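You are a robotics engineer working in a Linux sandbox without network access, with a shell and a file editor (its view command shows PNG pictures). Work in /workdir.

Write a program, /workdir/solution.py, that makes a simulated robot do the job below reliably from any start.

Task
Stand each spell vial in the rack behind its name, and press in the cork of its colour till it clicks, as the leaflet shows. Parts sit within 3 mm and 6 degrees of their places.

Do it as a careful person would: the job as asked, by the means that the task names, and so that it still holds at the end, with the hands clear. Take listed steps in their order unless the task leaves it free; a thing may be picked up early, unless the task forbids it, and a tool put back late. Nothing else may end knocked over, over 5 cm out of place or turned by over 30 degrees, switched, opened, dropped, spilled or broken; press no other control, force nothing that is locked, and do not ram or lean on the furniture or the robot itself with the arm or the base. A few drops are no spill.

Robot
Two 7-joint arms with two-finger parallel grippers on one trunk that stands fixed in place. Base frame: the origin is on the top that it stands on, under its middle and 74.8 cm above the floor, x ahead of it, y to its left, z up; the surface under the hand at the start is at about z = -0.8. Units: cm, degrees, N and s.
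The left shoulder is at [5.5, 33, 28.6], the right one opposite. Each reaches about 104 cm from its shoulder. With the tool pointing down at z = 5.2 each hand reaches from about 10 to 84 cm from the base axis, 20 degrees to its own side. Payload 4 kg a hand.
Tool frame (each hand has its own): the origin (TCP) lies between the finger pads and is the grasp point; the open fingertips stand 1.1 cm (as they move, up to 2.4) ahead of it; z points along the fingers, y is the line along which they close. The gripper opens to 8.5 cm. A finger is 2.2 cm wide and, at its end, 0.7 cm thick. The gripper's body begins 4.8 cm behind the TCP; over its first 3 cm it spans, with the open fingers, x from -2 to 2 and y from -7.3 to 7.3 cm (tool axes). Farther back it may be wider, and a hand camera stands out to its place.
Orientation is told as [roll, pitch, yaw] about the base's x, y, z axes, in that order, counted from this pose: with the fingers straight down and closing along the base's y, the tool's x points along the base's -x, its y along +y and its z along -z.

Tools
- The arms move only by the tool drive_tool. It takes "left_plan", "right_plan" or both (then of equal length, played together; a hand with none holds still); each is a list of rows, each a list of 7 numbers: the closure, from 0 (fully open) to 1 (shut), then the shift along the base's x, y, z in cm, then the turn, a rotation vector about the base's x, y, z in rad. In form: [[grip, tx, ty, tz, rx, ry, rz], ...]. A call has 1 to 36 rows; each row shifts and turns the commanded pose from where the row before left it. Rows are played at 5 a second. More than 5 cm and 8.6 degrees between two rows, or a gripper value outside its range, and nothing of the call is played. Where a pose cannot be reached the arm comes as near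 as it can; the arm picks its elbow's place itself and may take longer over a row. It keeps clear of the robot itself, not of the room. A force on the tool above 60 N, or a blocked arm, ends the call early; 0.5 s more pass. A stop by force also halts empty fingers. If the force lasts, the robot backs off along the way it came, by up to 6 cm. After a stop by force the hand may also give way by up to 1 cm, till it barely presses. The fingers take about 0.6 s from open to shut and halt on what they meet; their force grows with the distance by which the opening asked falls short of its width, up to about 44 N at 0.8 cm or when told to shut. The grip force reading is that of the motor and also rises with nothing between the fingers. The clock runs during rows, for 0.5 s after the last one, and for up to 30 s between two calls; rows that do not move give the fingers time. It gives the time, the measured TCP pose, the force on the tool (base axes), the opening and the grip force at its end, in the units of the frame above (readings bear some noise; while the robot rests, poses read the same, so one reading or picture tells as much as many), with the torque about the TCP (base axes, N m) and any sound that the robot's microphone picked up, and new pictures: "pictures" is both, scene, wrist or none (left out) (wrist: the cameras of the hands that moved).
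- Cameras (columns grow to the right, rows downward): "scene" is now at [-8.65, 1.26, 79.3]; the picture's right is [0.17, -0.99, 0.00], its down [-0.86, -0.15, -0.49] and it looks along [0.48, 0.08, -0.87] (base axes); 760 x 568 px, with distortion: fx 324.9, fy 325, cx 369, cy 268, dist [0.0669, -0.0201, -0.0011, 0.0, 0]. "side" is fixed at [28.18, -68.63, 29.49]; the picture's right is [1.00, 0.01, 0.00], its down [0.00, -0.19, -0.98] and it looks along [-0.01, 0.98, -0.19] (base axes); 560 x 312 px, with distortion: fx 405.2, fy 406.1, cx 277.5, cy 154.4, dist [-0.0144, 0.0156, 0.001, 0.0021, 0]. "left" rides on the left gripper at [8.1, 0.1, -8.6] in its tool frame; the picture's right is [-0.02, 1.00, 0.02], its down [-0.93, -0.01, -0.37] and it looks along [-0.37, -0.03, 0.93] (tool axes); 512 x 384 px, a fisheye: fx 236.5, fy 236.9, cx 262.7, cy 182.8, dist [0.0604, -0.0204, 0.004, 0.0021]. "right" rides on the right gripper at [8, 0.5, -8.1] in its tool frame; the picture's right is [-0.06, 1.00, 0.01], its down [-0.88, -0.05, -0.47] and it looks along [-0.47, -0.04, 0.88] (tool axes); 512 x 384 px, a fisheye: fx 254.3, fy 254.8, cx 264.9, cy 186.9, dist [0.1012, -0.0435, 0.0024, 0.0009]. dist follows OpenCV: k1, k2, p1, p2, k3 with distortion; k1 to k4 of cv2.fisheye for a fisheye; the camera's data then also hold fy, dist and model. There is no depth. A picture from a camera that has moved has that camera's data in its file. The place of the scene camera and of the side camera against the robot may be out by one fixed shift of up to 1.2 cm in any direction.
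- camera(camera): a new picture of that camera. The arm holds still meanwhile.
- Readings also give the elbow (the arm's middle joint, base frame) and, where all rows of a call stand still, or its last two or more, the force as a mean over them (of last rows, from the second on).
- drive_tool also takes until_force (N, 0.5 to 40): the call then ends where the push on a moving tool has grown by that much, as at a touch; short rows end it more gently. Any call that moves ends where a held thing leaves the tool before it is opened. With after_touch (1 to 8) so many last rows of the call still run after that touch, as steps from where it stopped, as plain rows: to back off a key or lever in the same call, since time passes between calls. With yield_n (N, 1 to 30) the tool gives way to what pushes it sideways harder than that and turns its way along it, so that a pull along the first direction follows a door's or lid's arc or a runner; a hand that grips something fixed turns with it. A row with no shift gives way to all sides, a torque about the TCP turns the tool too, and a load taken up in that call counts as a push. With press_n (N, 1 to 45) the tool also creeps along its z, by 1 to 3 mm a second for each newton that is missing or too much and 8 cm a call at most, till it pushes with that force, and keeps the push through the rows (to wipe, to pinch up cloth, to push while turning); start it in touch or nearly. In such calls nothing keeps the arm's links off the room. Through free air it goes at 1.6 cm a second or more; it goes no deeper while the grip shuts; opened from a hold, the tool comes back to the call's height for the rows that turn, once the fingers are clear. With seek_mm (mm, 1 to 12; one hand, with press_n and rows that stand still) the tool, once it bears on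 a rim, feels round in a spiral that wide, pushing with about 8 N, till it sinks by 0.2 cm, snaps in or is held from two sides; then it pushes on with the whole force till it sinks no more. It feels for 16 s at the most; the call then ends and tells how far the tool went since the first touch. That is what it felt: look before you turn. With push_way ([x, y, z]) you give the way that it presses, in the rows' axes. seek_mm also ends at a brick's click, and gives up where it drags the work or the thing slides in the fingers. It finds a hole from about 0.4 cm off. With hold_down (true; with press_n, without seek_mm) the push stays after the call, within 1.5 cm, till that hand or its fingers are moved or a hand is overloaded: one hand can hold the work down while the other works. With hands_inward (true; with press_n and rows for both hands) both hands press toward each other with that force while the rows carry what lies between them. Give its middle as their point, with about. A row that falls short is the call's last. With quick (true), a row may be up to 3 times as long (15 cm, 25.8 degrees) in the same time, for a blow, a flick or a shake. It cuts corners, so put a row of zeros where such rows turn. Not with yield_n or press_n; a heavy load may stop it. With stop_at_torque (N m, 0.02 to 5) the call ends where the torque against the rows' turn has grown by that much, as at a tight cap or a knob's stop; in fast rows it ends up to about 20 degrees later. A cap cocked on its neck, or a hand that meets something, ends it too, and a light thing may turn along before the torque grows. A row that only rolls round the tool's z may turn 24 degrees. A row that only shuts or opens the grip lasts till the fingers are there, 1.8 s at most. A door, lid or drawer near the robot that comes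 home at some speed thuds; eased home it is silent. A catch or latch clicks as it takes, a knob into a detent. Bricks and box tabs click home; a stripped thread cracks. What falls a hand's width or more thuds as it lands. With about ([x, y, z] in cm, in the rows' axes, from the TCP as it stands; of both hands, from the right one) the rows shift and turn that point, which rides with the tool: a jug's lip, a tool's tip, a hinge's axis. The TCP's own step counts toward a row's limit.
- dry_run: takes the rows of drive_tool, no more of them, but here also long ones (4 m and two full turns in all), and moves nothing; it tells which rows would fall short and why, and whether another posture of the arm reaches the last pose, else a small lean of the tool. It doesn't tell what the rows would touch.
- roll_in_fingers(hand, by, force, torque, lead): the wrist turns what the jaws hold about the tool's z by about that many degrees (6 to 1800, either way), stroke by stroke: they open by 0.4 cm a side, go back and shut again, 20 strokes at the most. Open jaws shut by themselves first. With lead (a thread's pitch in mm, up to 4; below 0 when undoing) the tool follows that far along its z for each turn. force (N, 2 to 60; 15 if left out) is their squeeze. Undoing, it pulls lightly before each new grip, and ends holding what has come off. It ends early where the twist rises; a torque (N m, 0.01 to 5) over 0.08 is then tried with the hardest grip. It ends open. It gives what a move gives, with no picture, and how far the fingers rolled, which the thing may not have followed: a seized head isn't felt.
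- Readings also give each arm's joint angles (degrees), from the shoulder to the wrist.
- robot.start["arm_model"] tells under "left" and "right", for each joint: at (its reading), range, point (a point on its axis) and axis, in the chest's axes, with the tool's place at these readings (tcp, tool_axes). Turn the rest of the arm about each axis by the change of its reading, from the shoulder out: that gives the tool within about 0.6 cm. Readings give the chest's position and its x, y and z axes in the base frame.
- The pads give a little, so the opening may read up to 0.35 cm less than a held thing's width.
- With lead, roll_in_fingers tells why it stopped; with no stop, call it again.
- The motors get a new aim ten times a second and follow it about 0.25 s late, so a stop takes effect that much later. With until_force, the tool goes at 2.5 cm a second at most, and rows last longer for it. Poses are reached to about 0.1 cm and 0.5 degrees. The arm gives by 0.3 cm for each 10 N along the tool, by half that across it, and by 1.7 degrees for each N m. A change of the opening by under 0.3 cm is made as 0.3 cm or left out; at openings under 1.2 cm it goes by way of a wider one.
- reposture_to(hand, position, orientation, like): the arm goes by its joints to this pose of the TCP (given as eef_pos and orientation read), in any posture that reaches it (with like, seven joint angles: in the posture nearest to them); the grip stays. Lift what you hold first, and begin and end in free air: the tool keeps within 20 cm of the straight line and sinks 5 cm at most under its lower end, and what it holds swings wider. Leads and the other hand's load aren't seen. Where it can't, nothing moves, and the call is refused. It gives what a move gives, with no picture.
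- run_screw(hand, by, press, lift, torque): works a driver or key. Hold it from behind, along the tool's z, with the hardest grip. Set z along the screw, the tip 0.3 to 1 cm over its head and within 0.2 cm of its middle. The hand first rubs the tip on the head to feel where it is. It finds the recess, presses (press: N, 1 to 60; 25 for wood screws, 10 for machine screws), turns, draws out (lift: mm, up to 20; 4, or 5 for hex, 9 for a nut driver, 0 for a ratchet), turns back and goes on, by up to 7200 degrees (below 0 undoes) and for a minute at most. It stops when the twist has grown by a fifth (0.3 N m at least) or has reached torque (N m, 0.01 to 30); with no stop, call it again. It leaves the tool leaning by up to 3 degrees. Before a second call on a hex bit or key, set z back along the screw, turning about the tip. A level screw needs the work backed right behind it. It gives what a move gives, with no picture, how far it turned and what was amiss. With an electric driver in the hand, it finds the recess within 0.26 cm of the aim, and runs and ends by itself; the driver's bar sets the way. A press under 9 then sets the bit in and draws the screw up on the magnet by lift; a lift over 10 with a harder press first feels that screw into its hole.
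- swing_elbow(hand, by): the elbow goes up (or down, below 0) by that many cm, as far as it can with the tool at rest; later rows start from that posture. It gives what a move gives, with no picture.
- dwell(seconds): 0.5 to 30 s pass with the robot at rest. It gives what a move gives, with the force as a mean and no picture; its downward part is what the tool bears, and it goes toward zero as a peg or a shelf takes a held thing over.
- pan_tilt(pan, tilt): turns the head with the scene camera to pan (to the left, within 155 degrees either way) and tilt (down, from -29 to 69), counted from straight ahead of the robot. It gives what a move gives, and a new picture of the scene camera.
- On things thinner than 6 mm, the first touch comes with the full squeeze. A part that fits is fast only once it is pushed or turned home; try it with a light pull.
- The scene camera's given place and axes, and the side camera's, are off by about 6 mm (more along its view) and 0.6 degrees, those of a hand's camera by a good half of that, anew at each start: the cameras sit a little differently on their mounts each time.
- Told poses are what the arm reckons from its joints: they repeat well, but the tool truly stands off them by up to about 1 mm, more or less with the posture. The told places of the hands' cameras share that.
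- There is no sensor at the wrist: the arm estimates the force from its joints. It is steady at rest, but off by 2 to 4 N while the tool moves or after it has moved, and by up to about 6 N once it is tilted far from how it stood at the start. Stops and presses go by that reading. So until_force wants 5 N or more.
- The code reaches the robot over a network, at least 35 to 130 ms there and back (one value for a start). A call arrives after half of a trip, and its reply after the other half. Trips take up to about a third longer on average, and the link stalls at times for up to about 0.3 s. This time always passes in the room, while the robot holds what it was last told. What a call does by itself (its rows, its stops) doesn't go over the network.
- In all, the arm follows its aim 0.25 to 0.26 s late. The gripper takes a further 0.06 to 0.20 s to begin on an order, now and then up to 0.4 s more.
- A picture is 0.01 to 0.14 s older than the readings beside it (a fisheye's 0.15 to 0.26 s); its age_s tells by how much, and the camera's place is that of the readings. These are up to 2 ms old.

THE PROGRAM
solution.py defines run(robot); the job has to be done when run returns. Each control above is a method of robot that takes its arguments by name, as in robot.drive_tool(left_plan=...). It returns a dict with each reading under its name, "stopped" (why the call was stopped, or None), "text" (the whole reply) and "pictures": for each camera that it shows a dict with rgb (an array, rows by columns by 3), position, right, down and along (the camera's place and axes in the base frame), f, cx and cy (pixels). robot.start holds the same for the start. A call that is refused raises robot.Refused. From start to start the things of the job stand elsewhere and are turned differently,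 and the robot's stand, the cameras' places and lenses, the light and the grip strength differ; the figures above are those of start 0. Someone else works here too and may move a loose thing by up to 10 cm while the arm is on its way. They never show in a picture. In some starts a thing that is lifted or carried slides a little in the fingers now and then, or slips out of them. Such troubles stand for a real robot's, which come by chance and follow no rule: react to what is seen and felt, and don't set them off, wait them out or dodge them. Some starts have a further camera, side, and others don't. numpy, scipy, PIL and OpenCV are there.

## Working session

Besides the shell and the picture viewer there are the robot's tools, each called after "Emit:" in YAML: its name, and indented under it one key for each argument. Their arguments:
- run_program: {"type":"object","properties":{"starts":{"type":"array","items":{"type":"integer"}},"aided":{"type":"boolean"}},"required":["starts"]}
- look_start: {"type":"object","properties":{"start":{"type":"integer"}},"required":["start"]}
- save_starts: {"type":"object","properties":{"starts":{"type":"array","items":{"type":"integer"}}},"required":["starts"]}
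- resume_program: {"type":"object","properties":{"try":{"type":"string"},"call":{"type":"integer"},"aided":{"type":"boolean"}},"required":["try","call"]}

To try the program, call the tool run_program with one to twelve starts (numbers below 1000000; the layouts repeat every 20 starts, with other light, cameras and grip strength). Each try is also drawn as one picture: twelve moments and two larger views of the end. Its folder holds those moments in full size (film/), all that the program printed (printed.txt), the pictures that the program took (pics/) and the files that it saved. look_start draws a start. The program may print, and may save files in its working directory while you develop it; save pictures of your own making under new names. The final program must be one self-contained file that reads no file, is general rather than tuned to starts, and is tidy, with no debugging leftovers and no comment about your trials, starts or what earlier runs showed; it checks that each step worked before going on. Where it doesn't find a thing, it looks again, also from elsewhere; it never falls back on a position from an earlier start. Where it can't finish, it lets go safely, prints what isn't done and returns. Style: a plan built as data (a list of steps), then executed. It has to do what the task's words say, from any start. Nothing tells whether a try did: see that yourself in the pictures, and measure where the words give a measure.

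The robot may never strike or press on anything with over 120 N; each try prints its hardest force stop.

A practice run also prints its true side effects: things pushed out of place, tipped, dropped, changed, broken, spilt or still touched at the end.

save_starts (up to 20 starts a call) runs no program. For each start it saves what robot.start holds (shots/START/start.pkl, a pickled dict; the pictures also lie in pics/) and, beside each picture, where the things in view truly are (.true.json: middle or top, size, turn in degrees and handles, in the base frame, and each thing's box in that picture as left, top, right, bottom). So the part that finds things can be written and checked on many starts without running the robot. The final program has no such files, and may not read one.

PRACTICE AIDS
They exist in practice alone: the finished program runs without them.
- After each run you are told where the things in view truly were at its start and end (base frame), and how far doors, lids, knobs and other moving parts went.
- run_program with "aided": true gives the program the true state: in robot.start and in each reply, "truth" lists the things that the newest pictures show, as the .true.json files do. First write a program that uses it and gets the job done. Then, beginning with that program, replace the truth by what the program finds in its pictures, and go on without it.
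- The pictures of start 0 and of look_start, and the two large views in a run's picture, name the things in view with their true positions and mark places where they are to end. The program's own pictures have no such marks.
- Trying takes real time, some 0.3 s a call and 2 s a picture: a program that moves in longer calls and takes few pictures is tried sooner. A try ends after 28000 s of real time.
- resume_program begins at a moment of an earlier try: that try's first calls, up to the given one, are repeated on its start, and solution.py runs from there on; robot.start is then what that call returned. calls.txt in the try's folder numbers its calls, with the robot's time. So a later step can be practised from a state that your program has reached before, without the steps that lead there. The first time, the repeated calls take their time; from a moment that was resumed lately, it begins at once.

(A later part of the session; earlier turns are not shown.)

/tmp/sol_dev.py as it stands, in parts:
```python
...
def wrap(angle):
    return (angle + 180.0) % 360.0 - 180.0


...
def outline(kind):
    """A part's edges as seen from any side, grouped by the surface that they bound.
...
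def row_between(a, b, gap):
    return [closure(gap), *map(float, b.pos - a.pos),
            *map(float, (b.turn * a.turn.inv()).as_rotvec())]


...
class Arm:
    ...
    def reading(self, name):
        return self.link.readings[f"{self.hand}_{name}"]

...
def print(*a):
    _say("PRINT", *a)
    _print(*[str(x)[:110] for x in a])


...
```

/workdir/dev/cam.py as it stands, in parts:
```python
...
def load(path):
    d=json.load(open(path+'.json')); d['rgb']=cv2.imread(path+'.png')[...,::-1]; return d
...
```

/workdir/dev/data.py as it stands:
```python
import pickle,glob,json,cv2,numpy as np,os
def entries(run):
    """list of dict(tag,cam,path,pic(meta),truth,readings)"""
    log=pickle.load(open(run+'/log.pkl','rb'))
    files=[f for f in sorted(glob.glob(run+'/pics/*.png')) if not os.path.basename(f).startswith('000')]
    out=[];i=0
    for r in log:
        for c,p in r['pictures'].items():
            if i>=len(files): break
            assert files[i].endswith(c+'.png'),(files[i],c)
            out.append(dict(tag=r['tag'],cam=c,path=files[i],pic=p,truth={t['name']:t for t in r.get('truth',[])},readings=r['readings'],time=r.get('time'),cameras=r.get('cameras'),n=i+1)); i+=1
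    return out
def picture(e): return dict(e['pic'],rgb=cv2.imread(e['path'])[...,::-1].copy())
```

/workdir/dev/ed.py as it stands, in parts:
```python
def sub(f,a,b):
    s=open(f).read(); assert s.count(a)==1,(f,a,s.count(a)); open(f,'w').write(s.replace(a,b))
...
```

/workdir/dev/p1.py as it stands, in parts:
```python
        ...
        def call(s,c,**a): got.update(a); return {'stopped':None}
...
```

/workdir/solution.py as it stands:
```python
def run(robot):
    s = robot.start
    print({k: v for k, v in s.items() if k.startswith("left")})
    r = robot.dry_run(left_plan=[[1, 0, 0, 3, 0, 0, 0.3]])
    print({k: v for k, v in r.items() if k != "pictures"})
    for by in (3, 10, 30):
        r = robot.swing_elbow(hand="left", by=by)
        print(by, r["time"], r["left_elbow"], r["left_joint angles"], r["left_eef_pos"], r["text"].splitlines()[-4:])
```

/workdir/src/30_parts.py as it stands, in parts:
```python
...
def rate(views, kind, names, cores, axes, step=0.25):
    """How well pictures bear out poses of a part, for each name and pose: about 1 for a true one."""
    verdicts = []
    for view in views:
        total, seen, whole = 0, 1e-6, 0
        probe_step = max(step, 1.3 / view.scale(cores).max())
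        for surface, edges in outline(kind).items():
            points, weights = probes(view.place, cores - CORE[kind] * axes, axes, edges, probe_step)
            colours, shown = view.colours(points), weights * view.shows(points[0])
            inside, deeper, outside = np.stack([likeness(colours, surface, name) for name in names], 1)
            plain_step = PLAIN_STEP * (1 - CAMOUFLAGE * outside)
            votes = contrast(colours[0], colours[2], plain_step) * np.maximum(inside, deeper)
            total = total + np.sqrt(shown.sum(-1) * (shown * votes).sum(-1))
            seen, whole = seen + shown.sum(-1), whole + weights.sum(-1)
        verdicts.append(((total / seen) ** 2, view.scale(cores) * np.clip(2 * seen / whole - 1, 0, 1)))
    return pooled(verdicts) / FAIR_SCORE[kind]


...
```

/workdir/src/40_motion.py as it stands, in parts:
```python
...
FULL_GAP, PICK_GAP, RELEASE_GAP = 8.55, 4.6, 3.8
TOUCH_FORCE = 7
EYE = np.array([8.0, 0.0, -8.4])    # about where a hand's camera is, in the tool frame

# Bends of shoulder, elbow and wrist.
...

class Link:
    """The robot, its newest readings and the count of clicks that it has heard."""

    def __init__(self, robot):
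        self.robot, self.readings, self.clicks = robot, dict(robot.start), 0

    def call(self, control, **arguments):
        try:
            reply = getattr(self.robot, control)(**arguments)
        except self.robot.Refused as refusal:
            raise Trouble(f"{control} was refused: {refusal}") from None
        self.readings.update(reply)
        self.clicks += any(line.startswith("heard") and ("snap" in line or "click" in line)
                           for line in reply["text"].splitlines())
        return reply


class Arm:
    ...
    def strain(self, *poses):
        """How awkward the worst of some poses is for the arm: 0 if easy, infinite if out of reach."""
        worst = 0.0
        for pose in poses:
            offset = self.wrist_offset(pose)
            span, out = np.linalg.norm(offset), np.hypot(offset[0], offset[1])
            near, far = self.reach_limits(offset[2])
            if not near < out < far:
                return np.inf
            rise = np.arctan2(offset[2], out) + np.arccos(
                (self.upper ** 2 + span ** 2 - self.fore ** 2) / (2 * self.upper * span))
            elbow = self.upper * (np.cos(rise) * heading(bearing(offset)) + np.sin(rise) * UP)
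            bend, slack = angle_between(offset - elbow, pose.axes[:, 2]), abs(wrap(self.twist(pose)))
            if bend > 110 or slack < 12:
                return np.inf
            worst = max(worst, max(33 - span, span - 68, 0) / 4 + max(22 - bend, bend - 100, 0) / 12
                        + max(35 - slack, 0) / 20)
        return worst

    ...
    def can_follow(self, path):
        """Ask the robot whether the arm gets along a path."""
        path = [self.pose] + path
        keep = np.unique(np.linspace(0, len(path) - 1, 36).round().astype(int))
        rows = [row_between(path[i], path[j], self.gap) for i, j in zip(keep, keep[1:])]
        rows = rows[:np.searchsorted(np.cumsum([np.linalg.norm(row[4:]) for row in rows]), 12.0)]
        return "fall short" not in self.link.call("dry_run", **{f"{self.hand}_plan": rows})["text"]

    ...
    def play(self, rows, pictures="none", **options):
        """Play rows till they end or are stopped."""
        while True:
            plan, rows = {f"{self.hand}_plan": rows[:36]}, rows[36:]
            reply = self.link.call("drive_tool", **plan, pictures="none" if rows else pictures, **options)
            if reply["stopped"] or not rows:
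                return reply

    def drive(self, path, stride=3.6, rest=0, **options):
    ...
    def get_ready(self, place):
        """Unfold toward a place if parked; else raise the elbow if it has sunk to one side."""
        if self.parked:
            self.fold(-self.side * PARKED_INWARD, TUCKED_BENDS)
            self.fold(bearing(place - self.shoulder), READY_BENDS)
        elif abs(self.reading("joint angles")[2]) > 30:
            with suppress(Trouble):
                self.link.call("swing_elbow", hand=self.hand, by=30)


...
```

```bash
cd /workdir && cat src/60_job.py
```

```text
# ---------------------------------------------------------------- the steps

# Where a hand looks at the rack from: toward its own side, back, height, turn and tilt.
RACK_VIEWPOINTS = [(-10, -3, 22, 10, 0), (2, -6, 20, 20, 22), (-4, 0, 11, 70, 0),
                   (-8, -3, 19, 140, 0), (2, -2, 10, 15, -18)]
# Places (u, v) by the rack from above which a missing part is sought.
LOOKOUTS = [(0, -12), (-20, -8), (20, -8), (-20, 7), (20, 7), (0, 8), (-16, -24), (16, -24), (36, -4)]
SIDES = [(-12, 1), (12, 1), (0, -7)]    # and such places round where it was last seen
HEAD_TURNS = [(0, 62), (25, 58), (-25, 58), (0, 45)]
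HARDEST_PRESS = 52


class Job:
    """The steps of the plan. Each does nothing if its work is done, and raises Trouble if it fails."""

    def __init__(self, robot):
        self.link = Link(robot)
        self.arms = [Arm(self.link, hand) for hand in ("right", "left")]
        self.arm = self.arms[0]     # the arm at work; the other one stays parked
        self.bench = None
        self.surveyed = False

    def survey(self, _):
        """Find the rack, the leaflet and all parts, and learn how the hands' cameras sit."""
        if self.surveyed:
            return
        with suppress(Trouble):
            self.arms[0].park()
        for arm in reversed(self.arms):
            arm.park()
        self.bench = Bench(*self.look_round(), body_spheres(self.arms))
        self.bench.learn([view for arm in self.arms for view in self.look_at_rack(arm)])
        self.surveyed = True
        for item in VIALS + CORKS:
            with suppress(Trouble):
                self.find(item)

    def fit(self, item):
        """Stand a vial in its hole, or put a cork into its vial's mouth."""
        if not self.surveyed or (item in CORKS and Item(item.name, "vial") not in self.bench.seated):
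            return
        for _ in range(5):
            self.find(item)
            if item in self.bench.seated:
                return
            stood = self.pick(item).lean == 0
            ends = seatings(self.bench, self.arm, item, self.arm.load) if stood else []
            if ends:
                self.insert(item, ends)
            else:
                self.put_down(item)
        raise Trouble(f"{title(item)} cannot be taken so that it goes into its place")

    def press(self, cork):
        """Press a cork with the shut fingers till it clicks."""
        bench = self.bench
        if not self.surveyed or cork not in bench.seated or cork in bench.clicked:
            return

        def on_top(yaw):
            return Pose(bench.seat(cork).at(HEIGHT["cork"] + tip_length(0)), yaw)

        room = bench.room()
        options = by_cost((pose_cost(bench, arm, on_top(yaw).raised(1.5), room, 0, 0.02) + 2 * arm.parked,
                           arm, on_top(yaw)) for arm in self.arms for yaw in range(0, 360, 12))
        path, view = self.approach(((arm, [top.raised(4), top]) for _, arm, top in options), PICK_GAP)
        self.check_seated(cork, view)
        arm, top, clicks = self.arm, on_top(path[0].yaw), self.link.clicks
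        arm.set_gap(0)
        arm.follow([top.raised(1.5)])
        if not arm.touch([top.raised(1), top.raised(-1)]):
            bench.forget(cork, top.pos)
            raise Trouble(f"the fingers did not meet {title(cork)}")
        pushed = np.zeros(3)
        while self.link.clicks == clicks and pushed[2] > -4:
            force = np.array(arm.reading("contact_force"))
            if force[2] > HARDEST_PRESS:
                break
            push = np.append(0.02 * force[:2], -0.35 if force[2] < 35 else -0.22)
            pushed += push
            if arm.play([[1.0, *map(float, push / 2), 0.0, 0.0, 0.0]] * 2)["stopped"]:
                break
        arm.play([[1.0, *map(float, shift), 0.0, 0.0, 0.0] for shift in [-pushed / 3] * 3 + [2 * UP]])
        if self.link.clicks == clicks:
            raise Trouble(f"{title(cork)} did not click")
        bench.clicked.add(cork)

    def inspect(self, _):
        """See that every cork that was pressed in is still in its place."""
        if not self.surveyed:
            return
        views = [self.look_at(self.bench.rack.at(u, 0, 2)) for u in (-7, 7)]
        self.bench.track_rack(views[-1])
        for cork in sorted(self.bench.clicked):
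            if not any(self.bench.shows_seated(cork, view, LIKELY) for view in views):
                self.check_seated(cork, self.look_at(self.bench.seat(cork).core - 6 * UP))

    # -- getting about and looking

    def use(self, arm):
        for other in self.arms:
            if other is not arm:
                other.park()
        self.arm = arm
        arm.get_ready(self.bench.rack.origin)

    def approach(self, options, gap):
        """Go to the start of the first (arm, path) that can be followed; gives that path and a view."""
        for arm, path in itertools.islice(options, 40):
            self.use(arm)
            way = arm.route(arm.pose, path[0], self.bench.room(), gap, arm.load)
            if way and arm.can_follow(way + path[1:]):
                arm.gap = gap
                return path, arm.look_from(way)
        raise Trouble("no arm has a clear way there")

    def look_round(self):
        """The rack's and the leaflet's frames, as the head sees them."""
        for pan, tilt in HEAD_TURNS:
            view = View(self.link.call("pan_tilt", pan=pan, tilt=tilt)["pictures"]["scene"], Camera())
            ahead = Frame(np.array([35, 0, RACK_HEIGHT]), -90)
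            rack_score, rack = spot_rack(view, ahead, 35, range(-180, 180, 3))
            behind = Frame(rack.at(0, 16, -RACK_HEIGHT), rack.yaw)
            leaflet_score, leaflet = spot_leaflet([view], behind, 16, range(-30, 31, 3), 0.7)
            if rack_score > 0.48 and leaflet_score > 0.33:
                return rack, leaflet
        raise Trouble("the rack and its leaflet are not to be seen")

    def look_at_rack(self, arm):
        views, rack, room = [], self.bench.rack, self.bench.room()
        for u, v, height, turn, tilt in RACK_VIEWPOINTS:
            place = rack.at(u * arm.side, v, height)
            poses = [arm.in_reach(Pose(place, rack.yaw + 90 + arm.side * (turn + more), tilt * share))
                     for more in range(0, 61, 15) for share in (1, 0.5)]
            options = ((arm, [pose]) for pose in poses
                       if arm.strain(pose) < 1.5 and room.clearance(pose, FULL_GAP) > 3)
            with suppress(Trouble):
                views.append(self.approach(options, FULL_GAP)[1])
        if len(views) < 3:
            raise Trouble(f"the {arm.hand} hand cannot look at the rack from enough sides")
        return views

    def look_at(self, place):
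        """A view of a place from above, by whichever hand gets there best."""
        options, room = [], self.bench.room()
        for arm, yaw, height in itertools.product(self.arms, range(0, 360, 20), (12.5, 16, 23)):
            wanted = Pose(place + height * UP - 4 * heading(yaw), yaw)
            pose = arm.in_reach(wanted)
            if room.clearance(pose, FULL_GAP) > 2.5:
                askew = abs(wrap(yaw - self.bench.rack.yaw - 90))
                options.append((arm.strain(pose) + 1.5 * arm.parked + height / 10 + askew / 90
                                + apart(pose.pos, wanted.pos) / 4, arm, pose))
        return self.approach(((arm, [pose]) for _, arm, pose in by_cost(options)), FULL_GAP)[1]

    def find(self, item):
        """If a part's place is not known, look for it: first where it was last, then all round."""
        bench, views = self.bench, []
        places = [bench.rack.at(u, v) for u, v in LOOKOUTS]
        if item in bench.last_seen:
            last = Frame(bench.last_seen[item], bench.rack.yaw)
            places = [last.at(u, v) for u, v in SIDES] + sorted(places, key=lambda p: apart(p, last.origin))
        for place in places:
            if bench.knows(item):
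                return
            with suppress(Trouble):
                views.append(self.look_at(np.append(place[:2], bench.table)))
                bench.track_rack(views[-1])
                if len(views) >= len(SIDES):
                    bench.trace(item, views, place, 22, SURE)
        if views and not bench.knows(item):
            bench.trace(item, views, bench.rack.at(0, -10), 45, LIKELY)
        if not bench.knows(item):
            raise DeadEnd(f"{title(item)} is not to be found")

    def check_seated(self, item, view):
        self.bench.track_rack(view)
        if not self.bench.shows_seated(item, view, FAINT):
            self.bench.forget(item, self.bench.seat(item).core)
            raise Trouble(f"{title(item)} does not show in its place")

    # -- handling a part

    def pick(self, item):
        """Take a loose part, checking on the way down that it is still there; tells how it rested."""
        bench = self.bench
        path, from_above = self.approach(transfers(bench, self.arms, item), PICK_GAP)
        arm, planned, expected = self.arm, path[1], bench.loose[item]
        bench.tried_grasps.append(planned)
        bench.refresh(item, from_above)
        part = bench.confirm(item, [from_above], 1.2)
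        if angle_between(part.axis, expected.axis) > 22:
            raise Trouble(f"{title(item)} does not lie as it seemed to")
        swerve = part.lies * wrap(bearing(part.axis) - bearing(expected.axis))
        grasp = grasp_pose(part, planned.yaw + swerve, planned.tilt)
        if bench.room(item).clearance(grasp, PICK_GAP) < 0.1:
            raise Trouble(f"there is no room for the fingers at {title(item)}")
        close_up = arm.look_from([grasp.backed(HOVER - 1.5), grasp], stride=0.5, until_force=10)
        rough, part = crosswise(grasp, part), bench.confirm(item, [from_above, close_up], 0.3)
        arm.set_gap(0)
        if not arm.grips:
            bench.let_down(item)
            raise Trouble(f"the fingers missed {title(item)}")
        if arm.reading("finger_gap") > 2 * RADIUS[item.kind] + 0.13 and not rough:
            bench.forget(item, part.core)
            raise Trouble(f"{title(item)} is askew in the fingers")
        held = arm.pose.to_tool(bench.loose.pop(item))
        arm.load = Part(item.kind, held.core * [1, 0, 1], unit(held.axis * [1, rough, 1]))
        arm.follow([arm.pose.raised(LIFT)], stride=1.5)
        return part

    def check_load(self, item, view):
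        """See that the part is still held; gives how far it seems to have slid down in the fingers."""
        arm = self.arm
        if not arm.grips:
            raise Trouble(f"{title(item)} has left the fingers")
        view = copy.copy(view)
        view.clear = np.ones_like(view.clear)
        held, most = arm.pose.to_base(arm.load), 0.4 * HEIGHT[item.kind]
        slid = refine([view], replace(held, core=held.core - most / 2 * UP), item.name, most / 2, UP[None])
        was, now = (ratings([view], part)[item.name] for part in (held, slid))
        slide = held.core[2] - slid.core[2]
        return slide if 0.25 < slide < most and now > max(1.2 * was, LIKELY) else 0.0

    def carry(self, item, ends):
        """Bring the load above the first of some (cost, pose) that can be reached.

        Gives that pose, and how far the load has slid.
        """
        options = ((self.arm, [end.raised(SINK[item.kind] + LIFT), end]) for _, end in ends)
        path, view = self.approach(options, 0)
        slide = self.check_load(item, view)
        self.bench.track_rack(view)
        return path[1], slide

    def insert(self, item, ends):
        """Lower the load into its seat by sight and touch, let go, and see that it stays."""
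        arm, bench, sink = self.arm, self.bench, SINK[item.kind]
        (end, slide), clicks = self.carry(item, ends), self.link.clicks

        def home():
            return end.bringing(arm.load, bench.seat(item).core)

        def height():
            return arm.pose.pos[2] - home().pos[2]

        for _ in range(3):
            aim = home().raised(sink + slide + 1)
            view = arm.look_from(arm.way_to(aim, bench.room()), stride=1.0, until_force=10)
            slide = self.check_load(item, view)
            bench.track_rack(view)
            if apart(aim.pos, home().pos) > 0.8:
                continue
            touched = arm.touch([home().raised(height() - 0.4), home().raised(-0.8)])
            if touched and height() > sink - 0.55 and arm.grips:
                arm.play(arm.still(3), press_n=10, seek_mm=5, push_way=[0, 0, -1])
            if touched and height() < max(sink - 0.55, slide + 0.4):
                break
            arm.follow([arm.pose.raised(sink + slide + 2 - height())], stride=1.0)
        else:
            raise Trouble(f"{title(item)} does not go into its place")
        view = self.let_go(RELEASE_GAP, lambda: bench.seated.add(item))
        if self.link.clicks > clicks and item in CORKS:
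            bench.clicked.add(item)
        self.check_seated(item, view)

    def put_down(self, item):
        """Set the load on a free spot of the table."""
        arm, bench = self.arm, self.bench
        self.carry(item, (end for lean in RESTS[item.kind]
                          for end in stopovers(bench, self.arms, lean, arm, item, arm.load)))
        part = arm.pose.to_base(arm.load)
        if not arm.touch([arm.pose.raised(bench.table - part.ground - 0.8)]):
            raise Trouble("the table was not felt")
        self.let_go(PICK_GAP, lambda: bench.forget(item, part.core))

    def let_go(self, gap, note):
        """Open the fingers, note where the part is, and draw back; gives a view from there."""
        self.arm.set_gap(gap)
        self.arm.load = None
        note()
        return self.arm.look_from([self.arm.pose.backed(HOVER)])

    def recover(self, item):
        """After trouble: put down what is still held, note what was lost, and get the hand clear."""
        arm = self.arm
        if arm.parked or self.bench is None:
            return
        if arm.load is not None:
            self.link.call("dwell", seconds=1.0)
            if arm.grips:
                with suppress(Trouble):
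                    self.put_down(item)
        if arm.load is not None:
            if arm.grips:
                arm.touch([arm.pose.raised(self.bench.table - arm.pose.pos[2])])
            self.bench.forget(item, arm.pose.pos)
            arm.load = None
        arm.set_gap(max(arm.gap, RELEASE_GAP))
        if arm.pose.pos[2] < self.bench.table + 9:
            arm.drive([arm.pose.backed(HOVER)])

    def undone(self):
        if not self.surveyed:
            return ["the kit was not found"]
        return ([f"{title(item)} is not in its place" for item in VIALS + CORKS
                 if item not in self.bench.seated]
                + [f"{title(cork)} has not clicked" for cork in CORKS if cork not in self.bench.clicked])


# ---------------------------------------------------------------- the plan

PLAN = ([("survey", None)]
        + [("fit", vial) for vial in VIALS]
        + [(action, cork) for cork in CORKS for action in ("fit", "press")]
        + [("inspect", None)])
TRIES, ROUNDS = 6, 2


def execute(job, action, item):
    for _ in range(TRIES):
        try:
            getattr(job, action)(item)
            return
        except Trouble as trouble:
            print(f"{action}: {trouble}")
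            with suppress(Trouble):
                job.recover(item)
            if isinstance(trouble, DeadEnd):
                return


def run(robot):
    job = Job(robot)
    for _ in range(ROUNDS):
        for action, item in PLAN:
            execute(job, action, item)
        if not job.undone():
            break
    with suppress(Trouble):
        job.arm.park()
    print("Not done: " + "; ".join(job.undone()) if job.undone() else "All vials stand corked in the rack.")
```

```bash
cd /workdir && cat src/[1-6]*.py > solution.py && ls runs && cat dev/harness.py dev/faults.py dev/ed.py dev/tr.sh dev/ev.sh && cat dev/lib.py
```

```text
002_start0
003_start0
004_start0
006_start0
006_start5
007_start0
008_start1
008_start11
008_start12
008_start2
008_start3
008_start4
008_start5
008_start6
008_start7
008_start9
009_start0
009_start4
011_start23
011_start25
011_start26
011_start28
011_start35
011_start56
012_start48
012_start9
013_start33
014_start33


# ================= practice harness (not part of the final program)
import pickle as _pk, sys as _sys, time as _time
_LOG, _TR, _OUT, _J = [], {}, [], []
_FAULTS = dict(globals().get("_FAULTS", {}))


def _say(*a):
    t = _J[0].link.readings.get("time") if _J else 0
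    _OUT.append(f"{t:6.1f} " + " ".join(map(str, a)))


def _stack():
    f, out, item = _sys._getframe(2), [], None
    while f:
        if isinstance(f.f_locals.get("self"), Job):
            out.append(f.f_code.co_name)
            item = item or f.f_locals.get("item") or f.f_locals.get("cork")
        f = f.f_back
    return ".".join(out[::-1]), (tuple(item) if item else None)


def _true(item):
    t = _TR.get(title(item)[4:])
    return t and (np.array(t["centre"], float), t["tilt"], t["yaw"])


def _err(item, part):
    t = _true(item)
    return "" if not t else f"err {(part.at(HEIGHT[item.kind] / 2) - t[0]).round(2)} tilt {t[1]}"


_call = Link.call


def _logged(self, control, **a):
    try:
        r = _call(self, control, **a)
    except Trouble as e:
        _say("REFUSED", e)
        raise
    tag = _stack()
    ex = [l for l in r["text"].split("\n") if not l.startswith(("left_", "right_", "chest", "head", "time", "left joints", "right joints"))]
    ex = [e for e in ex if e != "every row is in reach" and "changed by as much as was asked" not in e]
    if ex:
        _say("   ", control, tag[0], [e[:260] for e in ex])
    if r["pictures"]:
        for t in r.get("truth") or []:
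            o = _TR.get(t["name"])
            held = _J[0].arm.load is not None or tag[0].endswith("let_go")
            if o and np.linalg.norm(np.subtract(o["centre"], t["centre"])) > .35 and not (held and tag[1] and title(Item(*tag[1]))[4:] == t["name"]):
                _say("MOVED", t["name"], o["centre"], "->", t["centre"], "tilt", t["tilt"], "yaw", t["yaw"], tag[0])
            _TR[t["name"]] = t
        _LOG.append(dict(r, pictures={c: {k: v for k, v in p.items() if k != "rgb"} for c, p in r["pictures"].items()}, tag=tag,
                         readings={k: v for k, v in self.readings.items() if k.startswith(("left", "right"))},
                         cameras={a.hand: (a.camera.mount, a.camera.gains) for a in _J[0].arms}))
    return r


Link.call = _logged


def _wrap(cls, name, after):
    inner = getattr(cls, name)

    def f(self, *a, **k):
        t0 = _time.process_time()
        r = inner(self, *a, **k)
        after(self, r, _time.process_time() - t0, *a, **k)
        return r
    setattr(cls, name, f)


def _after_learn(b, r, dt, views):
    t = _TR.get("vial rack")
    _say("learn", b.rack, "true", t and (t["centre"], t["yaw"], t["foot_top_z"]), "sides", b.sides.round(), len(views), "views", "%.1fs" % dt)
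    _say("   ", *[(f"{100 * ratings(views, b.loose[i])[i.name]:.0f}" + (f"/{apart(_true(i)[0], b.loose[i].core):.1f}" if _true(i) else "")) if i in b.loose else "MISS" for i in VIALS + CORKS])


def _after_search(b, r, dt, items, views, middle, reach, least, on_rack=False):
    if reach in (20, 22, 45):
        for i in items:
            p = b.loose.get(i)
            _say("search", i.name, i.kind, "%.1fs" % dt, p and (p.core.round(1), p.lean, round(bearing(p.axis)), round(ratings(views, p)[i.name], 2), _err(i, p)))


def _after_pick(j, r, dt, item):
    a = j.arm
    _say("picked", item.name, item.kind, a.hand, a.pose.pos.round(1), round(a.pose.yaw), round(a.pose.tilt), "gap", a.reading("finger_gap"), "q", np.round(a.reading("joint angles")))
    fault = _FAULTS.pop(tuple(item), None)
    if fault:
        fault(j, item)


_wrap(Bench, "learn", _after_learn)
_wrap(Bench, "search", _after_search)
_wrap(Bench, "confirm", lambda b, p, dt, i, views, *a, **k: _say("   confirm", len(_LOG), i.name, i.kind, "%.2f" % belief(views[-1:], p, i.name), _err(i, p)))
_wrap(Job, "pick", _after_pick)
_wrap(Job, "check_load", lambda j, s, dt, i, v: _say("   load", len(_LOG), "slide %.2f" % s, _err(i, j.arm.pose.to_base(j.arm.load)), "gap", j.arm.reading("finger_gap")))
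_wrap(Job, "check_seated", lambda j, s, dt, i, v: _say("   seated", len(_LOG), "%.2f" % belief([v], refine([v], j.bench.seat(i), i.name, .3), i.name), _err(i, j.bench.seat(i))))
_wrap(Arm, "touch", lambda a, r, dt, path: _say("   touch", r, "above end %.2f" % (a.pose.pos[2] - path[-1].pos[2]), a.reading("contact_force")))
_wrap(Arm, "fold", lambda a, r, dt, az, bends: _say("   fold", a.hand, bends, np.round(a.reading("joint angles"))))
_wrap(Job, "__init__", lambda j, *a: _J.append(j))
_run, _print = run, print


def print(*a):
    _say("PRINT", *a)
    _print(*[str(x)[:110] for x in a])


def run(robot):
    for t in robot.start.get("truth") or []:
        _TR[t["name"]] = t
    try:
        _run(robot)
    finally:
        _pk.dump(_LOG, open("log.pkl", "wb"))
        open("trace.txt", "w").write("\n".join(_OUT) + "\n")


def belief(views, part, name):
    return beliefs(views, part)[name]


def _drop(share, height, tilt):
    def fault(job, item):
        arm, bench = job.arm, job.bench
        goal = arm.pose.shifted(share * (bench.seat(item).core - arm.pose.pos))
        goal = replace(goal.raised(bench.table + height - goal.pos[2]), tilt=tilt)
        with suppress(Trouble):
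            arm.follow(arm.way_to(goal, bench.room()))
        arm.set_gap(3.4)
        _say("FAULT drop", item, arm.pose.pos.round(1))
        raise Trouble("forced drop")
    return fault

def sub(f,a,b):
    s=open(f).read(); assert s.count(a)==1,(f,a,s.count(a)); open(f,'w').write(s.replace(a,b))
def between(f,a,b,new):
    s=open(f).read(); assert s.count(a)==1,(f,a,s.count(a)); i=s.index(a); j=s.index(b,i+len(a)); open(f,'w').write(s[:i]+new+s[j:])
H,C,P,M,B,J=['/workdir/src/'+x for x in('10_head.py','20_camera.py','30_parts.py','40_motion.py','50_bench.py','60_job.py')]
#!/bin/bash
# usage: tr.sh run [from to]
sed 's/np.float64//g;s/np.str_//g;s/array//g;s/  */ /g' /workdir/runs/$1/trace.txt | awk -v a=${2:-0} -v b=${3:-99999} '$1>=a && $1<=b' | cut -c1-${W:-200}
#!/bin/bash
# events of a run
/workdir/dev/tr.sh $1 ${2:-0} ${3:-99999} | grep "FAULT\|MOVED\|search.*((\|PRINT\|REFUSED\|blocked\|thud${G:+\\|$G}" | grep -v "grooved\|forced drop" | awk '{k=$2 $3 $4 $5; if(k!=p || $2!="PRINT") print; p=k}' | sed 's/fit\.//;s/Item(name=//;s/, kind=/ /;s/find.look_at.approach//;s/ yaw [-0-9.]*//;s/[()\x27]//g' | cut -c1-${C:-130}
import glob,re,sys,time
for f in sorted(glob.glob('/workdir/src/[1-6]*.py')): exec(compile(open(f).read(),f,'exec'))
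from data import *
def save(p,im): cv2.imwrite('/workdir/pics/'+p,np.clip(im,0,255).astype(np.uint8)[...,::-1])
def pose_of(e):
    r=e['readings'];h=e['cam']; roll,tilt,yaw=r[h+'_orientation']; return Pose(np.array(r[h+'_eef_pos'],float),yaw,tilt,roll)
CORN=np.array(list(itertools.product((-1,1),repeat=3)))
def view_of(e,camera=None):
    v=View(picture(e),camera or Camera())
    if e['cam'] in('left','right'):
        p=pose_of(e); m,h,_=hand_boxes(e['readings'][e['cam']+'_finger_gap'])
        for a,b in zip(m,h):
            if a[2]>-5: v.hide(p.pos+(a+CORN*b)@p.axes.T)
    return v
def true_rack(tr):
    t=tr['vial rack']; return Frame(np.r_[t['centre'][:2],t['foot_top_z'][1]],t['yaw'])
def true_leaflet(tr):
    t=tr['leaflet']; return Frame(np.r_[t['centre'][:2],t['foot_top_z'][0]]-9.5*heading(t['yaw']+90),t['yaw'])
def true_part(tr,item):
    t=tr[title(item)[4:]]; return Part(item.kind,np.r_[t['centre'][:2],(sum(t['foot_top_z'])+t['centre'][2])/3-HEIGHT[item.kind]/2+CORE[item.kind]])
def crop(v,parts,size=(200,240),z=2.5):
    p=parts[0]; c=v.project(p.at(4.0 if p.kind=='vial' else 1.2)); M=np.array([[-z,0,size[0]/2+z*c[0]],[0,-z,size[1]/2+z*c[1]]])
    im=cv2.warpAffine(v.raw*v.camera.gains,M,size,flags=cv2.INTER_CUBIC)
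    for p,col in zip(parts,((0,255,255),(255,0,255))):
        (a,_,b),w=probes(v.place,p.at(0)[None],p.axis[None],np.vstack(list(outline(p.kind).values())),0)
        for q in v.project(a[w>.3]): cv2.circle(im,tuple(np.round(M@[*q,1]).astype(int).tolist()),1,col,-1)
    return im
def sheet(crops,n=8,name='m.png'):
    crops=list(crops)+[crops[0]*0]*(-len(crops)%n); save(name,np.vstack([np.hstack(crops[i:i+n]) for i in range(0,len(crops),n)]))
class FakeRobot:
    def __init__(s,i): s.start=pickle.load(open(f'/workdir/shots/{i}/start.pkl','rb'))

def load_run(run):
    E=entries(run)
    if E[-1]['cameras']: cams={h:Camera(*c) for h,c in E[-1]['cameras'].items()}
    else: cams={h:Camera(*c) for h,c in pickle.load(open('/workdir/dev/cal2.pkl','rb'))[run][0].items()}
    cams['scene']=Camera()
    return E,cams
def breakdown(v,p,name,step=.25):
    o=[]
    for surface,edges in outline(p.kind).items():
        (inner,_,outer),w=probes(v.place,p.at(0)[None],p.axis[None],edges,max(step,1.3/v.scale(p.core)))
        ins=v.colours(inner); out=v.colours(outer); sh=w*v.shows(inner)+1e-9
        c=contrast(ins,out); l=likeness(ins,surface,name); m=lambda x:np.round((sh[...,None]*x).sum((0,1))/sh.sum()).astype(int)
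        if sh.sum()>.5: o.append('%s w%.0f c%.2f l%.2f %s/%s'%(surface,sh.sum(),(sh*c).sum()/sh.sum(),(sh*l).sum()/sh.sum(),m(ins),m(out)))
    return ' | '.join(o)


def belief(views, part, name):
    return beliefs(views, part)[name]

def true_pose(views,tr,item,table):
    """Best-fitting pose with the true middle and lean (the truth doesn't tell which way it leans)."""
    t=tr[title(item)[4:]]; k=item.kind; lean=min(RESTS[k],key=lambda l:abs(l-t['tilt'])); c,s,_=heading(lean)
    axes=np.array([c*UP+s*heading(y) for y in range(0,360,5)]); cores=np.array(t['centre'])+(CORE[k]-HEIGHT[k]/2)*axes
    if abs(cores[0,2]-table-RESTS[k][lean])<.5: cores[:,2]=table+RESTS[k][lean]
    j=rate(views,k,[item.name],cores,axes)[0].argmax(); return Part(k,cores[j],axes[j])
```

```bash
cd /workdir && cat dev/p1.py dev/p5.py dev/d8.py dev/b5.py
```

```text
from lib import *
import cam
def bench_of(i):
    job=Job(FakeRobot(i)); tr={**cam.truth(i+20),**cam.truth(i)}
    b=Bench(true_rack(tr),true_leaflet(tr),body_spheres(job.arms)); b.hole_u=dict(zip(NAMES,HOLE_U))
    for it in VIALS+CORKS:
        if title(it)[4:] in tr:
            p=true_part(tr,it); p.core[2]=b.table+CORE[it.kind]; b.loose[it]=p
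        else: print('  no truth',it)
    [b.make_room(p.core,ELBOW_ROOM) for p in b.loose.values()]; job.bench=b
    return job,b
def ready(arm,b):
    az=bearing(b.rack.origin-arm.shoulder); got={}
    class L:
        readings=arm.link.readings
        def call(s,c,**a): got.update(a); return {'stopped':None}
    l=arm.link; arm.link=L(); arm.fold(az,READY_BENDS); arm.link=l
    r,t,y=got['orientation']; return Pose(np.array(got['position']),y,t,r)
if __name__=='__main__':
  for i in map(int,sys.argv[1:]):
    job,b=bench_of(i); out=[]; cur=None; pose=None; T=0
    for a in job.arms: a.parked=True
    for it in VIALS+CORKS:
        if it not in b.loose: b.seated.add(it); continue
        for k in range(4):
            t0=time.time(); n=0; ok=False
            for arm,path in transfers(b,job.arms,it):
                n+=1
                st=pose if arm is cur else ready(arm,b)
                if arm.route(st,path[0],b.room(),PICK_GAP): ok=True; break
            if not ok: out.append(f'FAIL {it} {b.loose[it].core.round()} n={n}'); break
            cur=arm
            for a in job.arms: a.parked=a is not arm
            load=path[1].to_tool(b.loose.pop(it)); ends=seatings(b,arm,it,load); T=max(T,time.time()-t0)
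            out.append(f'{arm.hand[0]}{path[1].tilt:+.0f}'+('' if n==1 else f'#{n}')+('' if ends else '>'))
            if ends: b.seated.add(it); pose=ends[0][1].backed(HOVER); break
            end=next(e for l in RESTS[it.kind] for e in stopovers(b,job.arms,l,arm,it,load))[1]; b.loose[it]=end.to_base(load); pose=end.backed(HOVER)
    print(i,'T%.1f'%T,*out,flush=True)
# Monte Carlo: can the planner recover a dropped part?
from p1 import *
kind=sys.argv[1]; rng=np.random.default_rng(int(sys.argv[2])); res=[]
for i in range(20):
  for rep in range(int(sys.argv[3])):
    job,b=bench_of(i); k=rng.integers(6); it=Item(NAMES[k],kind); ALL=VIALS+CORKS
    for o in ALL[:ALL.index(it)]: b.loose.pop(o,None); b.seated.add(o)
    src=b.loose.pop(it).core; things=b.things()
    while True:
        lean=rng.choice([0,65,65,90,90,180] if kind=='cork' else [90]); c,s,_=heading(lean)
        p=src+rng.uniform(0,1)*(b.seat(it).core-src)+rng.normal(0,3,3); p[2]=b.table+RESTS[kind][lean]; part=Part(kind,p,c*UP+s*heading(rng.uniform(0,360))); sp=part.spheres()
        if (np.linalg.norm(things[:,None,:2]-sp[:,:2],axis=2)-things[:,None,3]-sp[:,3])[things[:,2]<b.table+5].min()>-.1 and b.leaflet.local(p)[1]<0: break
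    b.loose[it]=part; b.make_room(p,FINGER_ROOM); out=[]; t0=time.time(); ok=False
    for a in job.arms: a.parked=True
    for n in range(5):
        got=next(((arm,path) for arm,path in itertools.islice(transfers(b,job.arms,it),40) if arm.route(ready(arm,b),path[0],b.room(),PICK_GAP)),None)
        if not got: break
        arm,path=got; q=b.loose.pop(it); load=path[1].to_tool(q); out.append(f'{arm.hand[0]}{path[1].tilt:+.0f}'+'x'*int(crosswise(path[1],q)))
        if q.lean==0 and seatings(b,arm,it,load): ok=True; break
        q=next(e for l in RESTS[it.kind] for e in stopovers(b,job.arms,l,arm,it,load))[1].to_base(load); c,s,_=heading(q.lean); b.loose[it]=Part(kind,np.r_[q.core[:2],b.table+RESTS[kind][q.lean]],c*UP+s*heading(bearing(q.axis)))
    res.append(ok)
    if not ok: print('FAIL',i,it.name,'lean',lean,'uv',np.round(b.rack.local(p),1),'axis',round(wrap(bearing(part.axis)-b.rack.yaw)),'near %.1f'%min([apart(p,o.core) for j,o in b.loose.items() if j!=it]+[99]),'leaf %.1f'%b.leaflet.local(p)[1],out,'grasps',[len(grasps(b,a,it)) for a in job.arms],'%.0fs'%(time.time()-t0),flush=True)
print(kind,np.mean(res),len(res))
from lib import *
crops=[]
for a in sys.argv[1:]:
    run,name,kind,ns=a.split(':'); ns=eval(ns); E,cams=load_run('../runs/'+run); it=Item(name,kind)
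    es=[e for e in E if e['n'] in ns and title(it)[4:] in e['truth']]; V=[view_of(e,cams[e['cam']]) for e in es]
    table=[e for e in E if 'vial rack' in e['truth']][0]['truth']['vial rack']['foot_top_z'][0]
    T=refine(V,true_pose(V,es[0]['truth'],it,table),name,.1); print(a,T.core.round(1),T.lean,round(bearing(T.axis)),'%.2f'%ratings(V,T)[name])
    for e,v in zip(es,V): print('  ',e['n'],'%.2f'%ratings([v],T)[name],breakdown(v,T,name)); crops.append(crop(v,[T],(200,200),3.5 if kind=='cork' else 2))
sheet(crops,6)
# tipped parts: does the search get place, lean and bearing from the first two find views (and with the hover view)?
import lib
from bench_mk import *
if os.environ.get('PATCH'): exec(os.environ['PATCH'],lib.__dict__)
for run in sum((sorted(glob.glob('../runs/'+a)) for a in sys.argv[1:]),[]):
    b,tr,V,H=collect(run); E,cams=load_run(run); tr={}; done=set()
    for k,e in enumerate(E[:-1]):
        tr.update(e['truth'])
        if not (e['tag'][1] and 'find' in e['tag'][0] and 'find' in E[k+1]['tag'][0] and 'find' not in E[k-1]['tag'][0]): continue
        it=Item(*e['tag'][1]); tr.update(E[k+1]['truth']); t=tr[title(it)[4:]]; key=it,tuple(np.round(t['centre']))
        if key in done: continue
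        done.add(key); b.loose={}; b.seated=set()
        for o in VIALS+CORKS:
            if o!=it and title(o)[4:] in tr:
                p=true_part(tr,o)
                if np.linalg.norm(p.core-b.seat(o).core)<.6: b.seated.add(o)
                else: b.loose[o]=p
        same=[x for x in E[k:] if title(it)[4:] in x['truth'] and np.linalg.norm(np.subtract(x['truth'][title(it)[4:]]['centre'],t['centre']))<.15 and x['tag'][1]==e['tag'][1]]
        hov=[x for x in same if 'pick' in x['tag'][0]][:2]
        W=[view_of(x,cams[x['cam']]) for x in E[k:k+2]+hov]; T=true_pose(W,tr,it,b.table); o=[]
        for views in [W[:2]]+([W[:3]] if hov else []):
            b.loose.pop(it,None); b.last_seen[it]=T.core; b.first_score={}; c=lib.Bench.best_match; alt={}
            def bm(items,parts,vs):
                for p in parts:
                    kk=p.lean if apart(p.core,T.core)<(1.5 if it.kind=='cork' else 3) else 'f'; alt[kk]=max(alt.get(kk,0),int(100*beliefs(vs,p)[it.name]))
                return c(b,items,parts,vs)
            b.best_match=bm; b.search([it],views,T.core+[2,1,0],22,FAINT); p=b.loose.get(it)
            o.append((f'{"ok " if p.lean==T.lean and apart(p.core,T.core)<.6 else "BAD"} d{apart(p.core,T.core):.1f} a{angle_between(p.axis,T.axis):.0f} ' if p else 'NONE')+str(alt).replace(': ',':'))
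        print(run[-7:],e['n'],it.name[:4],it.kind,'lean',t['tilt'],'z%.1f'%(T.ground-b.table),*o)
```

```bash
cd /workdir/dev && cat > e1.py <<'EOF'
from lib import *
import glob
for run in sorted(glob.glob('../runs/01[123]*')):
    L=pickle.load(open(run+'/log.pkl','rb')); prev={}; out=[]
    for n,e in enumerate(L):
        for h in e['pictures']:
            if h not in('left','right'): continue
            r=e['readings']; q=r[h+'_joint angles']; o=r[h+'_orientation']
            if abs(q[2])>28: out.append(f"{h[0]} q3 {prev[h][0][2]:.0f}>{q[2]:.0f} dyaw {wrap(o[2]-prev[h][1][2]):.0f} dq1 {q[0]-prev[h][0][0]:.0f} q2 {q[1]:.0f} q6 {q[5]:.0f} q7 {q[6]:.0f} el {np.round(r[h+'_elbow']).astype(int)}")
            prev[h]=q,o
    print(run[-12:],len(out),len(L)); [print('    ',x) for x in out[:5]]
EOF
python e1.py; python - <<'EOF'
import pickle
s=pickle.load(open('/workdir/shots/0/start.pkl','rb'))
print(s['arm_model']['left']['range'])
EOF
```

```text
/011_start23 14 79
     r q3 13>31 dyaw -70 dq1 12 q2 21 q6 64 q7 13 el [ 10 -18  68]
     r q3 -4>58 dyaw 60 dq1 -11 q2 45 q6 64 q7 -107 el [18 -5 58]
     r q3 58>52 dyaw 0 dq1 -3 q2 51 q6 56 q7 -102 el [21 -3 55]
     r q3 18>31 dyaw -48 dq1 -10 q2 35 q6 42 q7 -84 el [ 15 -10  63]
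     r q3 31>28 dyaw -0 dq1 -2 q2 36 q6 38 q7 -78 el [ 16 -10  62]
/011_start25 18 83
     l q3 4>81 dyaw -84 dq1 34 q2 39 q6 58 q7 -88 el [ 8  6 61]
     l q3 81>69 dyaw 0 dq1 -8 q2 46 q6 50 q7 -79 el [12  3 57]
     l q3 69>68 dyaw -36 dq1 19 q2 45 q6 64 q7 -86 el [ 3  3 58]
     l q3 68>66 dyaw -0 dq1 -1 q2 47 q6 62 q7 -84 el [ 3  2 57]
     l q3 66>68 dyaw 0 dq1 1 q2 44 q6 66 q7 -87 el [ 2  3 58]
/011_start26 4 79
     l q3 -8>51 dyaw -88 dq1 -9 q2 41 q6 60 q7 -112 el [21  9 60]
     l q3 51>46 dyaw 0 dq1 -3 q2 48 q6 52 q7 -108 el [24  7 57]
     l q3 -5>61 dyaw -81 dq1 -17 q2 28 q6 47 q7 -104 el [16 15 65]
     l q3 61>50 dyaw 0 dq1 -9 q2 37 q6 37 q7 -92 el [22 13 62]
/011_start28 51 145
     r q3 14>30 dyaw -70 dq1 14 q2 14 q6 60 q7 -0 el [  9 -23  69]
     r q3 7>34 dyaw 124 dq1 18 q2 37 q6 42 q7 -90 el [ 5 -7 62]
     r q3 34>28 dyaw 0 dq1 -2 q2 46 q6 37 q7 -86 el [ 5 -3 58]
     r q3 -2>42 dyaw 104 dq1 12 q2 60 q6 86 q7 -119 el [10  3 49]
     l q3 -9>50 dyaw -80 dq1 30 q2 61 q6 88 q7 -151 el [11 -4 49]
/011_start35 4 83
     l q3 16>34 dyaw 70 dq1 13 q2 21 q6 64 q7 12 el [11 18 68]
     l q3 9>33 dyaw -118 dq1 10 q2 55 q6 65 q7 -119 el [ 9 -1 53]
     l q3 33>33 dyaw 0 dq1 0 q2 61 q6 60 q7 -118 el [ 9 -4 49]
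     l q3 -26>-30 dyaw -20 dq1 4 q2 38 q6 61 q7 101 el [18 10 62]
/011_start56 1 79
     r q3 15>30 dyaw -70 dq1 14 q2 11 q6 59 q7 -10 el [  9 -25  70]
/012_start48 5 212
     r q3 6>29 dyaw 124 dq1 19 q2 36 q6 41 q7 -94 el [ 6 -8 62]
     l q3 8>76 dyaw -100 dq1 0 q2 41 q6 62 q7 -95 el [24 11 60]
     l q3 76>68 dyaw 0 dq1 -5 q2 48 q6 55 q7 -88 el [28 10 56]
     l q3 -27>-38 dyaw -72 dq1 17 q2 63 q6 83 q7 105 el [30  5 48]
     l q3 -38>-37 dyaw 0 dq1 -1 q2 67 q6 75 q7 103 el [32  4 46]
s/012_start9 20 202
     r q3 15>34 dyaw -69 dq1 12 q2 32 q6 70 q7 8 el [ 13 -12  64]
     r q3 1>32 dyaw 121 dq1 15 q2 55 q6 64 q7 -118 el [10  2 52]
     r q3 32>30 dyaw 0 dq1 0 q2 61 q6 58 q7 -117 el [11  4 48]
     r q3 -17>-28 dyaw 0 dq1 -46 q2 28 q6 44 q7 124 el [ 25 -28  66]
     l q3 3>57 dyaw -45 dq1 -28 q2 41 q6 60 q7 -104 el [33 24 60]
/013_start33 43 265
     l q3 14>31 dyaw 70 dq1 13 q2 15 q6 60 q7 13 el [10 23 69]
     l q3 -1>64 dyaw -121 dq1 48 q2 13 q6 44 q7 -115 el [ 0 25 69]
     l q3 -5>39 dyaw -121 dq1 20 q2 68 q6 89 q7 -105 el [11 -6 44]
     l q3 -20>31 dyaw -120 dq1 35 q2 8 q6 42 q7 -129 el [ 5 27 70]
     l q3 31>-42 dyaw 91 dq1 -74 q2 56 q6 75 q7 135 el [36 16 52]
[[-175.0, 175.0], [-126.0, 126.0], [-175.0, 175.0], [2.0, 145.0], [-175.0, 175.0], [-117.0, 117.0], [-175.0, 175.0]]
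```

```bash
cd /workdir/dev && rm -rf ../old/src4 && cp -r ../src ../old/src4 && python - <<'EOF'
from ed import *
sub(M,'''TOUCH_FORCE = 7
''','''TOUCH_FORCE = 7
STAGE_TURN = 40                     # the elbow drifts while the hand turns, so long turns go in stages
''')
sub(M,'''class Link:
''','''def first_rows(rows, most_turn):
    """As many rows as one call takes, if they turn by no more than so much."""
    turns = np.degrees(np.cumsum([np.linalg.norm(row[4:]) for row in rows[:36]]))
    return rows[:np.searchsorted(turns, most_turn)]


class Link:
''')
sub(M,'''        rows = [row_between(path[i], path[j], self.gap) for i, j in zip(keep, keep[1:])]
        rows = rows[:np.searchsorted(np.cumsum([np.linalg.norm(row[4:]) for row in rows]), 12.0)]
''','''        rows = first_rows([row_between(path[i], path[j], self.gap) for i, j in zip(keep, keep[1:])], 690)
''')
sub(M,'''            plan, rows = {f"{self.hand}_plan": rows[:36]}, rows[36:]
            reply = self.link.call("drive_tool", **plan, pictures="none" if rows else pictures, **options)
            if reply["stopped"] or not rows:
                return reply
''','''            stage = first_rows(rows, STAGE_TURN)
            plan, rows = {f"{self.hand}_plan": stage}, rows[len(stage):]
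            reply = self.link.call("drive_tool", **plan, pictures="none" if rows else pictures, **options)
            if reply["stopped"] or not rows:
                return reply
            self.raise_elbow()

    def raise_elbow(self):
        """Swing the elbow back up if it has sunk to one side."""
        if abs(self.reading("joint angles")[2]) > 25:
            with suppress(Trouble):
                self.link.call("swing_elbow", hand=self.hand, by=30)
''')
sub(M,'''        """Unfold toward a place if parked; else raise the elbow if it has sunk to one side."""
''','''        """Unfold toward a place, if parked."""
''')
sub(M,'''        elif abs(self.reading("joint angles")[2]) > 30:
            with suppress(Trouble):
                self.link.call("swing_elbow", hand=self.hand, by=30)
''','''        self.raise_elbow()
''')
sub(M,"            if bend > 110 or slack < 12:","            if not 12 < bend < 110 or slack < 12:")
sub(P,"total, seen, whole = 0, 1e-6, 0","total, seen, whole = 0, 1e-6, 1e-3")
EOF
nproc; (python p1.py 0 1 2 3 4 5 6 7 8 9 > /tmp/p1a.txt 2>&1 &  python p1.py 10 11 12 13 14 15 16 17 18 19 > /tmp/p1b.txt 2>&1 & python p5.py cork 1 2 > /tmp/p5a.txt 2>&1 & python p5.py vial 1 2 > /tmp/p5b.txt 2>&1 & wait); cat /tmp/p1a.txt /tmp/p1b.txt /tmp/p5a.txt /tmp/p5b.txt | cut -c1-170
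python - <<'EOF'
from lib import *
for k in('cork','vial'):
    E=np.vstack(list(outline(k).values()))
    print(k,[int(np.clip(E[:,6]+E[:,7]*np.sin(a)+E[:,8]*np.cos(a),0,1).sum()) for a in np.radians(range(-90,91,10))])
EOF
```

```text
2
0 T3.0 r-15 r+0 r+0 r+0 l+0 l+0 r+0 l+15 l+0 l+0 l+15 l+15
1 T2.6 r+0 r+0 r+0 l+0 l+0 l+0 r+0 r+0 r+0 r+0 r+0 r+0
2 T3.4 r-15 r+0 r+0 l+0 r+0 r+0 r+15 r+0 l+0 l+0 l+0 l+15
3 T2.1 r-25 r+0 r-25 l+0 r-15 r+0 r+0 r+0 r+0 r+0 r+0 l+0
4 T2.5 r-25 l+0 l-42> r+0 l+0 r+0 r+0 r+0 r+0 r+15 r+0 r+15 r+0
5 T2.3 r+0 l+0 l+0 l+0 l+0 l+0 l+25 r+0 l+15 r+0 r+0 r+15
6 T2.5 r+0 l-25 l+0 l-25 l+0 l+0 l+0 r+0 r+15 r+0 r+15 l+0
7 T2.3 r+0 r+0 l+0 l+0 l+15 l+0 l+0 r+0 r+0 r+0 l+0 l+15
8 T3.2 r-25 l+0 r+0 l+0 l+0 l+0 l+0 r+0 r+15 r+0 r+0 r+15
9 T2.4 r-15 r+0 l+0 l+0 l+0 l+0 l+15 r+0 r+0 r+0 l+0 l+0
10 T2.8 r-15 r+0 r+15 r+0 l+0 l+0 l+15 r+0 r+0 r+0 l+15 l+15
11 T2.2 l+15 l+0 l+15 l+0 l+0 l+0 r+0 r+0 r+0 r+0 l+0 l+0
12 T5.5 r+0 r+15 r+25 r+0 r-25 r+0 r+0 r-25 r+25 r+0 r+15 r+0
13 T2.5 r+0 r+0 r+15 l+0 l+0 l+0 l+0 l+0 l+0 r+0 r+15 r+0
14 T2.3 r-15 r+0 r+15 l+0 l+0 l+0 r+0 r+0 r+0 r+0 r+0 r+0
15 T2.5 r+0 l-15 l+0 l+0 l+0 l-15 l+0 r+0 l+0 l+0 l+15 l+0
16 T2.5 r+0 r+0 r+0 l+0 l+0 l+0 l+0 r+0 r+0 r+0 r+0 r+0
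17 T2.5 r+0 r+0 r+0 l+0 l+0 l+0 l+0 r+0 r+0 r+0 r+15 r+0
18 T3.2 r+0 r+0 r+15 l+0 l+0 l+0 l+0 r+0 l+0 r+0 r+0 r+0
19 T2.6 r+0 r+0 r+0 l+0 l+15 l+0 l+0 r+0 r+0 r+0 r+0 r+0
FAIL 8 marigold lean 0 uv [9.6 5.8] axis 86 near 99.0 leaf -11.7 [] grasps [0, 0] 2s
cork 0.975 40
FAIL 2 salt lean 90 uv [-18.6 -12.7] axis 94 near 4.3 leaf -26.8 [] grasps [0, 0] 0s
FAIL 4 ash lean 90 uv [20.8  7.8] axis -37 near 4.0 leaf -9.6 [] grasps [0, 0] 0s
FAIL 4 lavender lean 90 uv [-22.8   4. ] axis 138 near 11.7 leaf -11.9 ['r+0', 'r+0', 'r+0', 'r+0', 'r+0'] grasps [11, 0] 79s
FAIL 5 sage lean 90 uv [-19.   -2.8] axis -33 near 9.2 leaf -11.5 [] grasps [0, 0] 0s
FAIL 5 ash lean 90 uv [16.  6.] axis -172 near 6.5 leaf -11.5 [] grasps [0, 0] 0s
FAIL 7 salt lean 90 uv [ -9.5 -17.4] axis 49 near 3.3 leaf -34.3 [] grasps [0, 0] 0s
FAIL 9 sage lean 90 uv [-16.5   8.3] axis -87 near 4.5 leaf -8.4 [] grasps [0, 0] 0s
FAIL 10 sage lean 90 uv [-19.   -2.3] axis -77 near 7.8 leaf -16.8 [] grasps [0, 0] 0s
FAIL 13 rose lean 90 uv [17.4  3.5] axis -83 near 8.8 leaf -12.8 [] grasps [0, 0] 0s
FAIL 14 ash lean 90 uv [19.1  1.6] axis 138 near 9.5 leaf -15.8 [] grasps [0, 0] 0s
FAIL 14 sage lean 90 uv [-18.9  -0.7] axis 85 near 8.1 leaf -17.4 [] grasps [0, 0] 0s
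FAIL 15 rose lean 90 uv [ 9.7 -8.2] axis -14 near 8.7 leaf -23.0 [] grasps [0, 0] 0s
FAIL 16 rose lean 90 uv [20.2 -2.3] axis -93 near 11.8 leaf -18.3 [] grasps [0, 0] 0s
FAIL 19 ash lean 90 uv [18.4 -7.3] axis -126 near 9.9 leaf -22.3 [] grasps [0, 0] 0s
vial 0.65 40
cork [25, 25, 25, 26, 27, 27, 25, 27, 23, 23, 25, 27, 24, 23, 24, 24, 23, 23, 23]
vial [0, 0, 4, 13, 21, 23, 24, 25, 25, 25, 29, 35, 37, 38, 38, 30, 21, 17, 17]
```

```bash
cd /workdir && cat src/[1-6]*.py dev/harness.py > solution.py && python -c "import solution"
```

```text
(no output)
```

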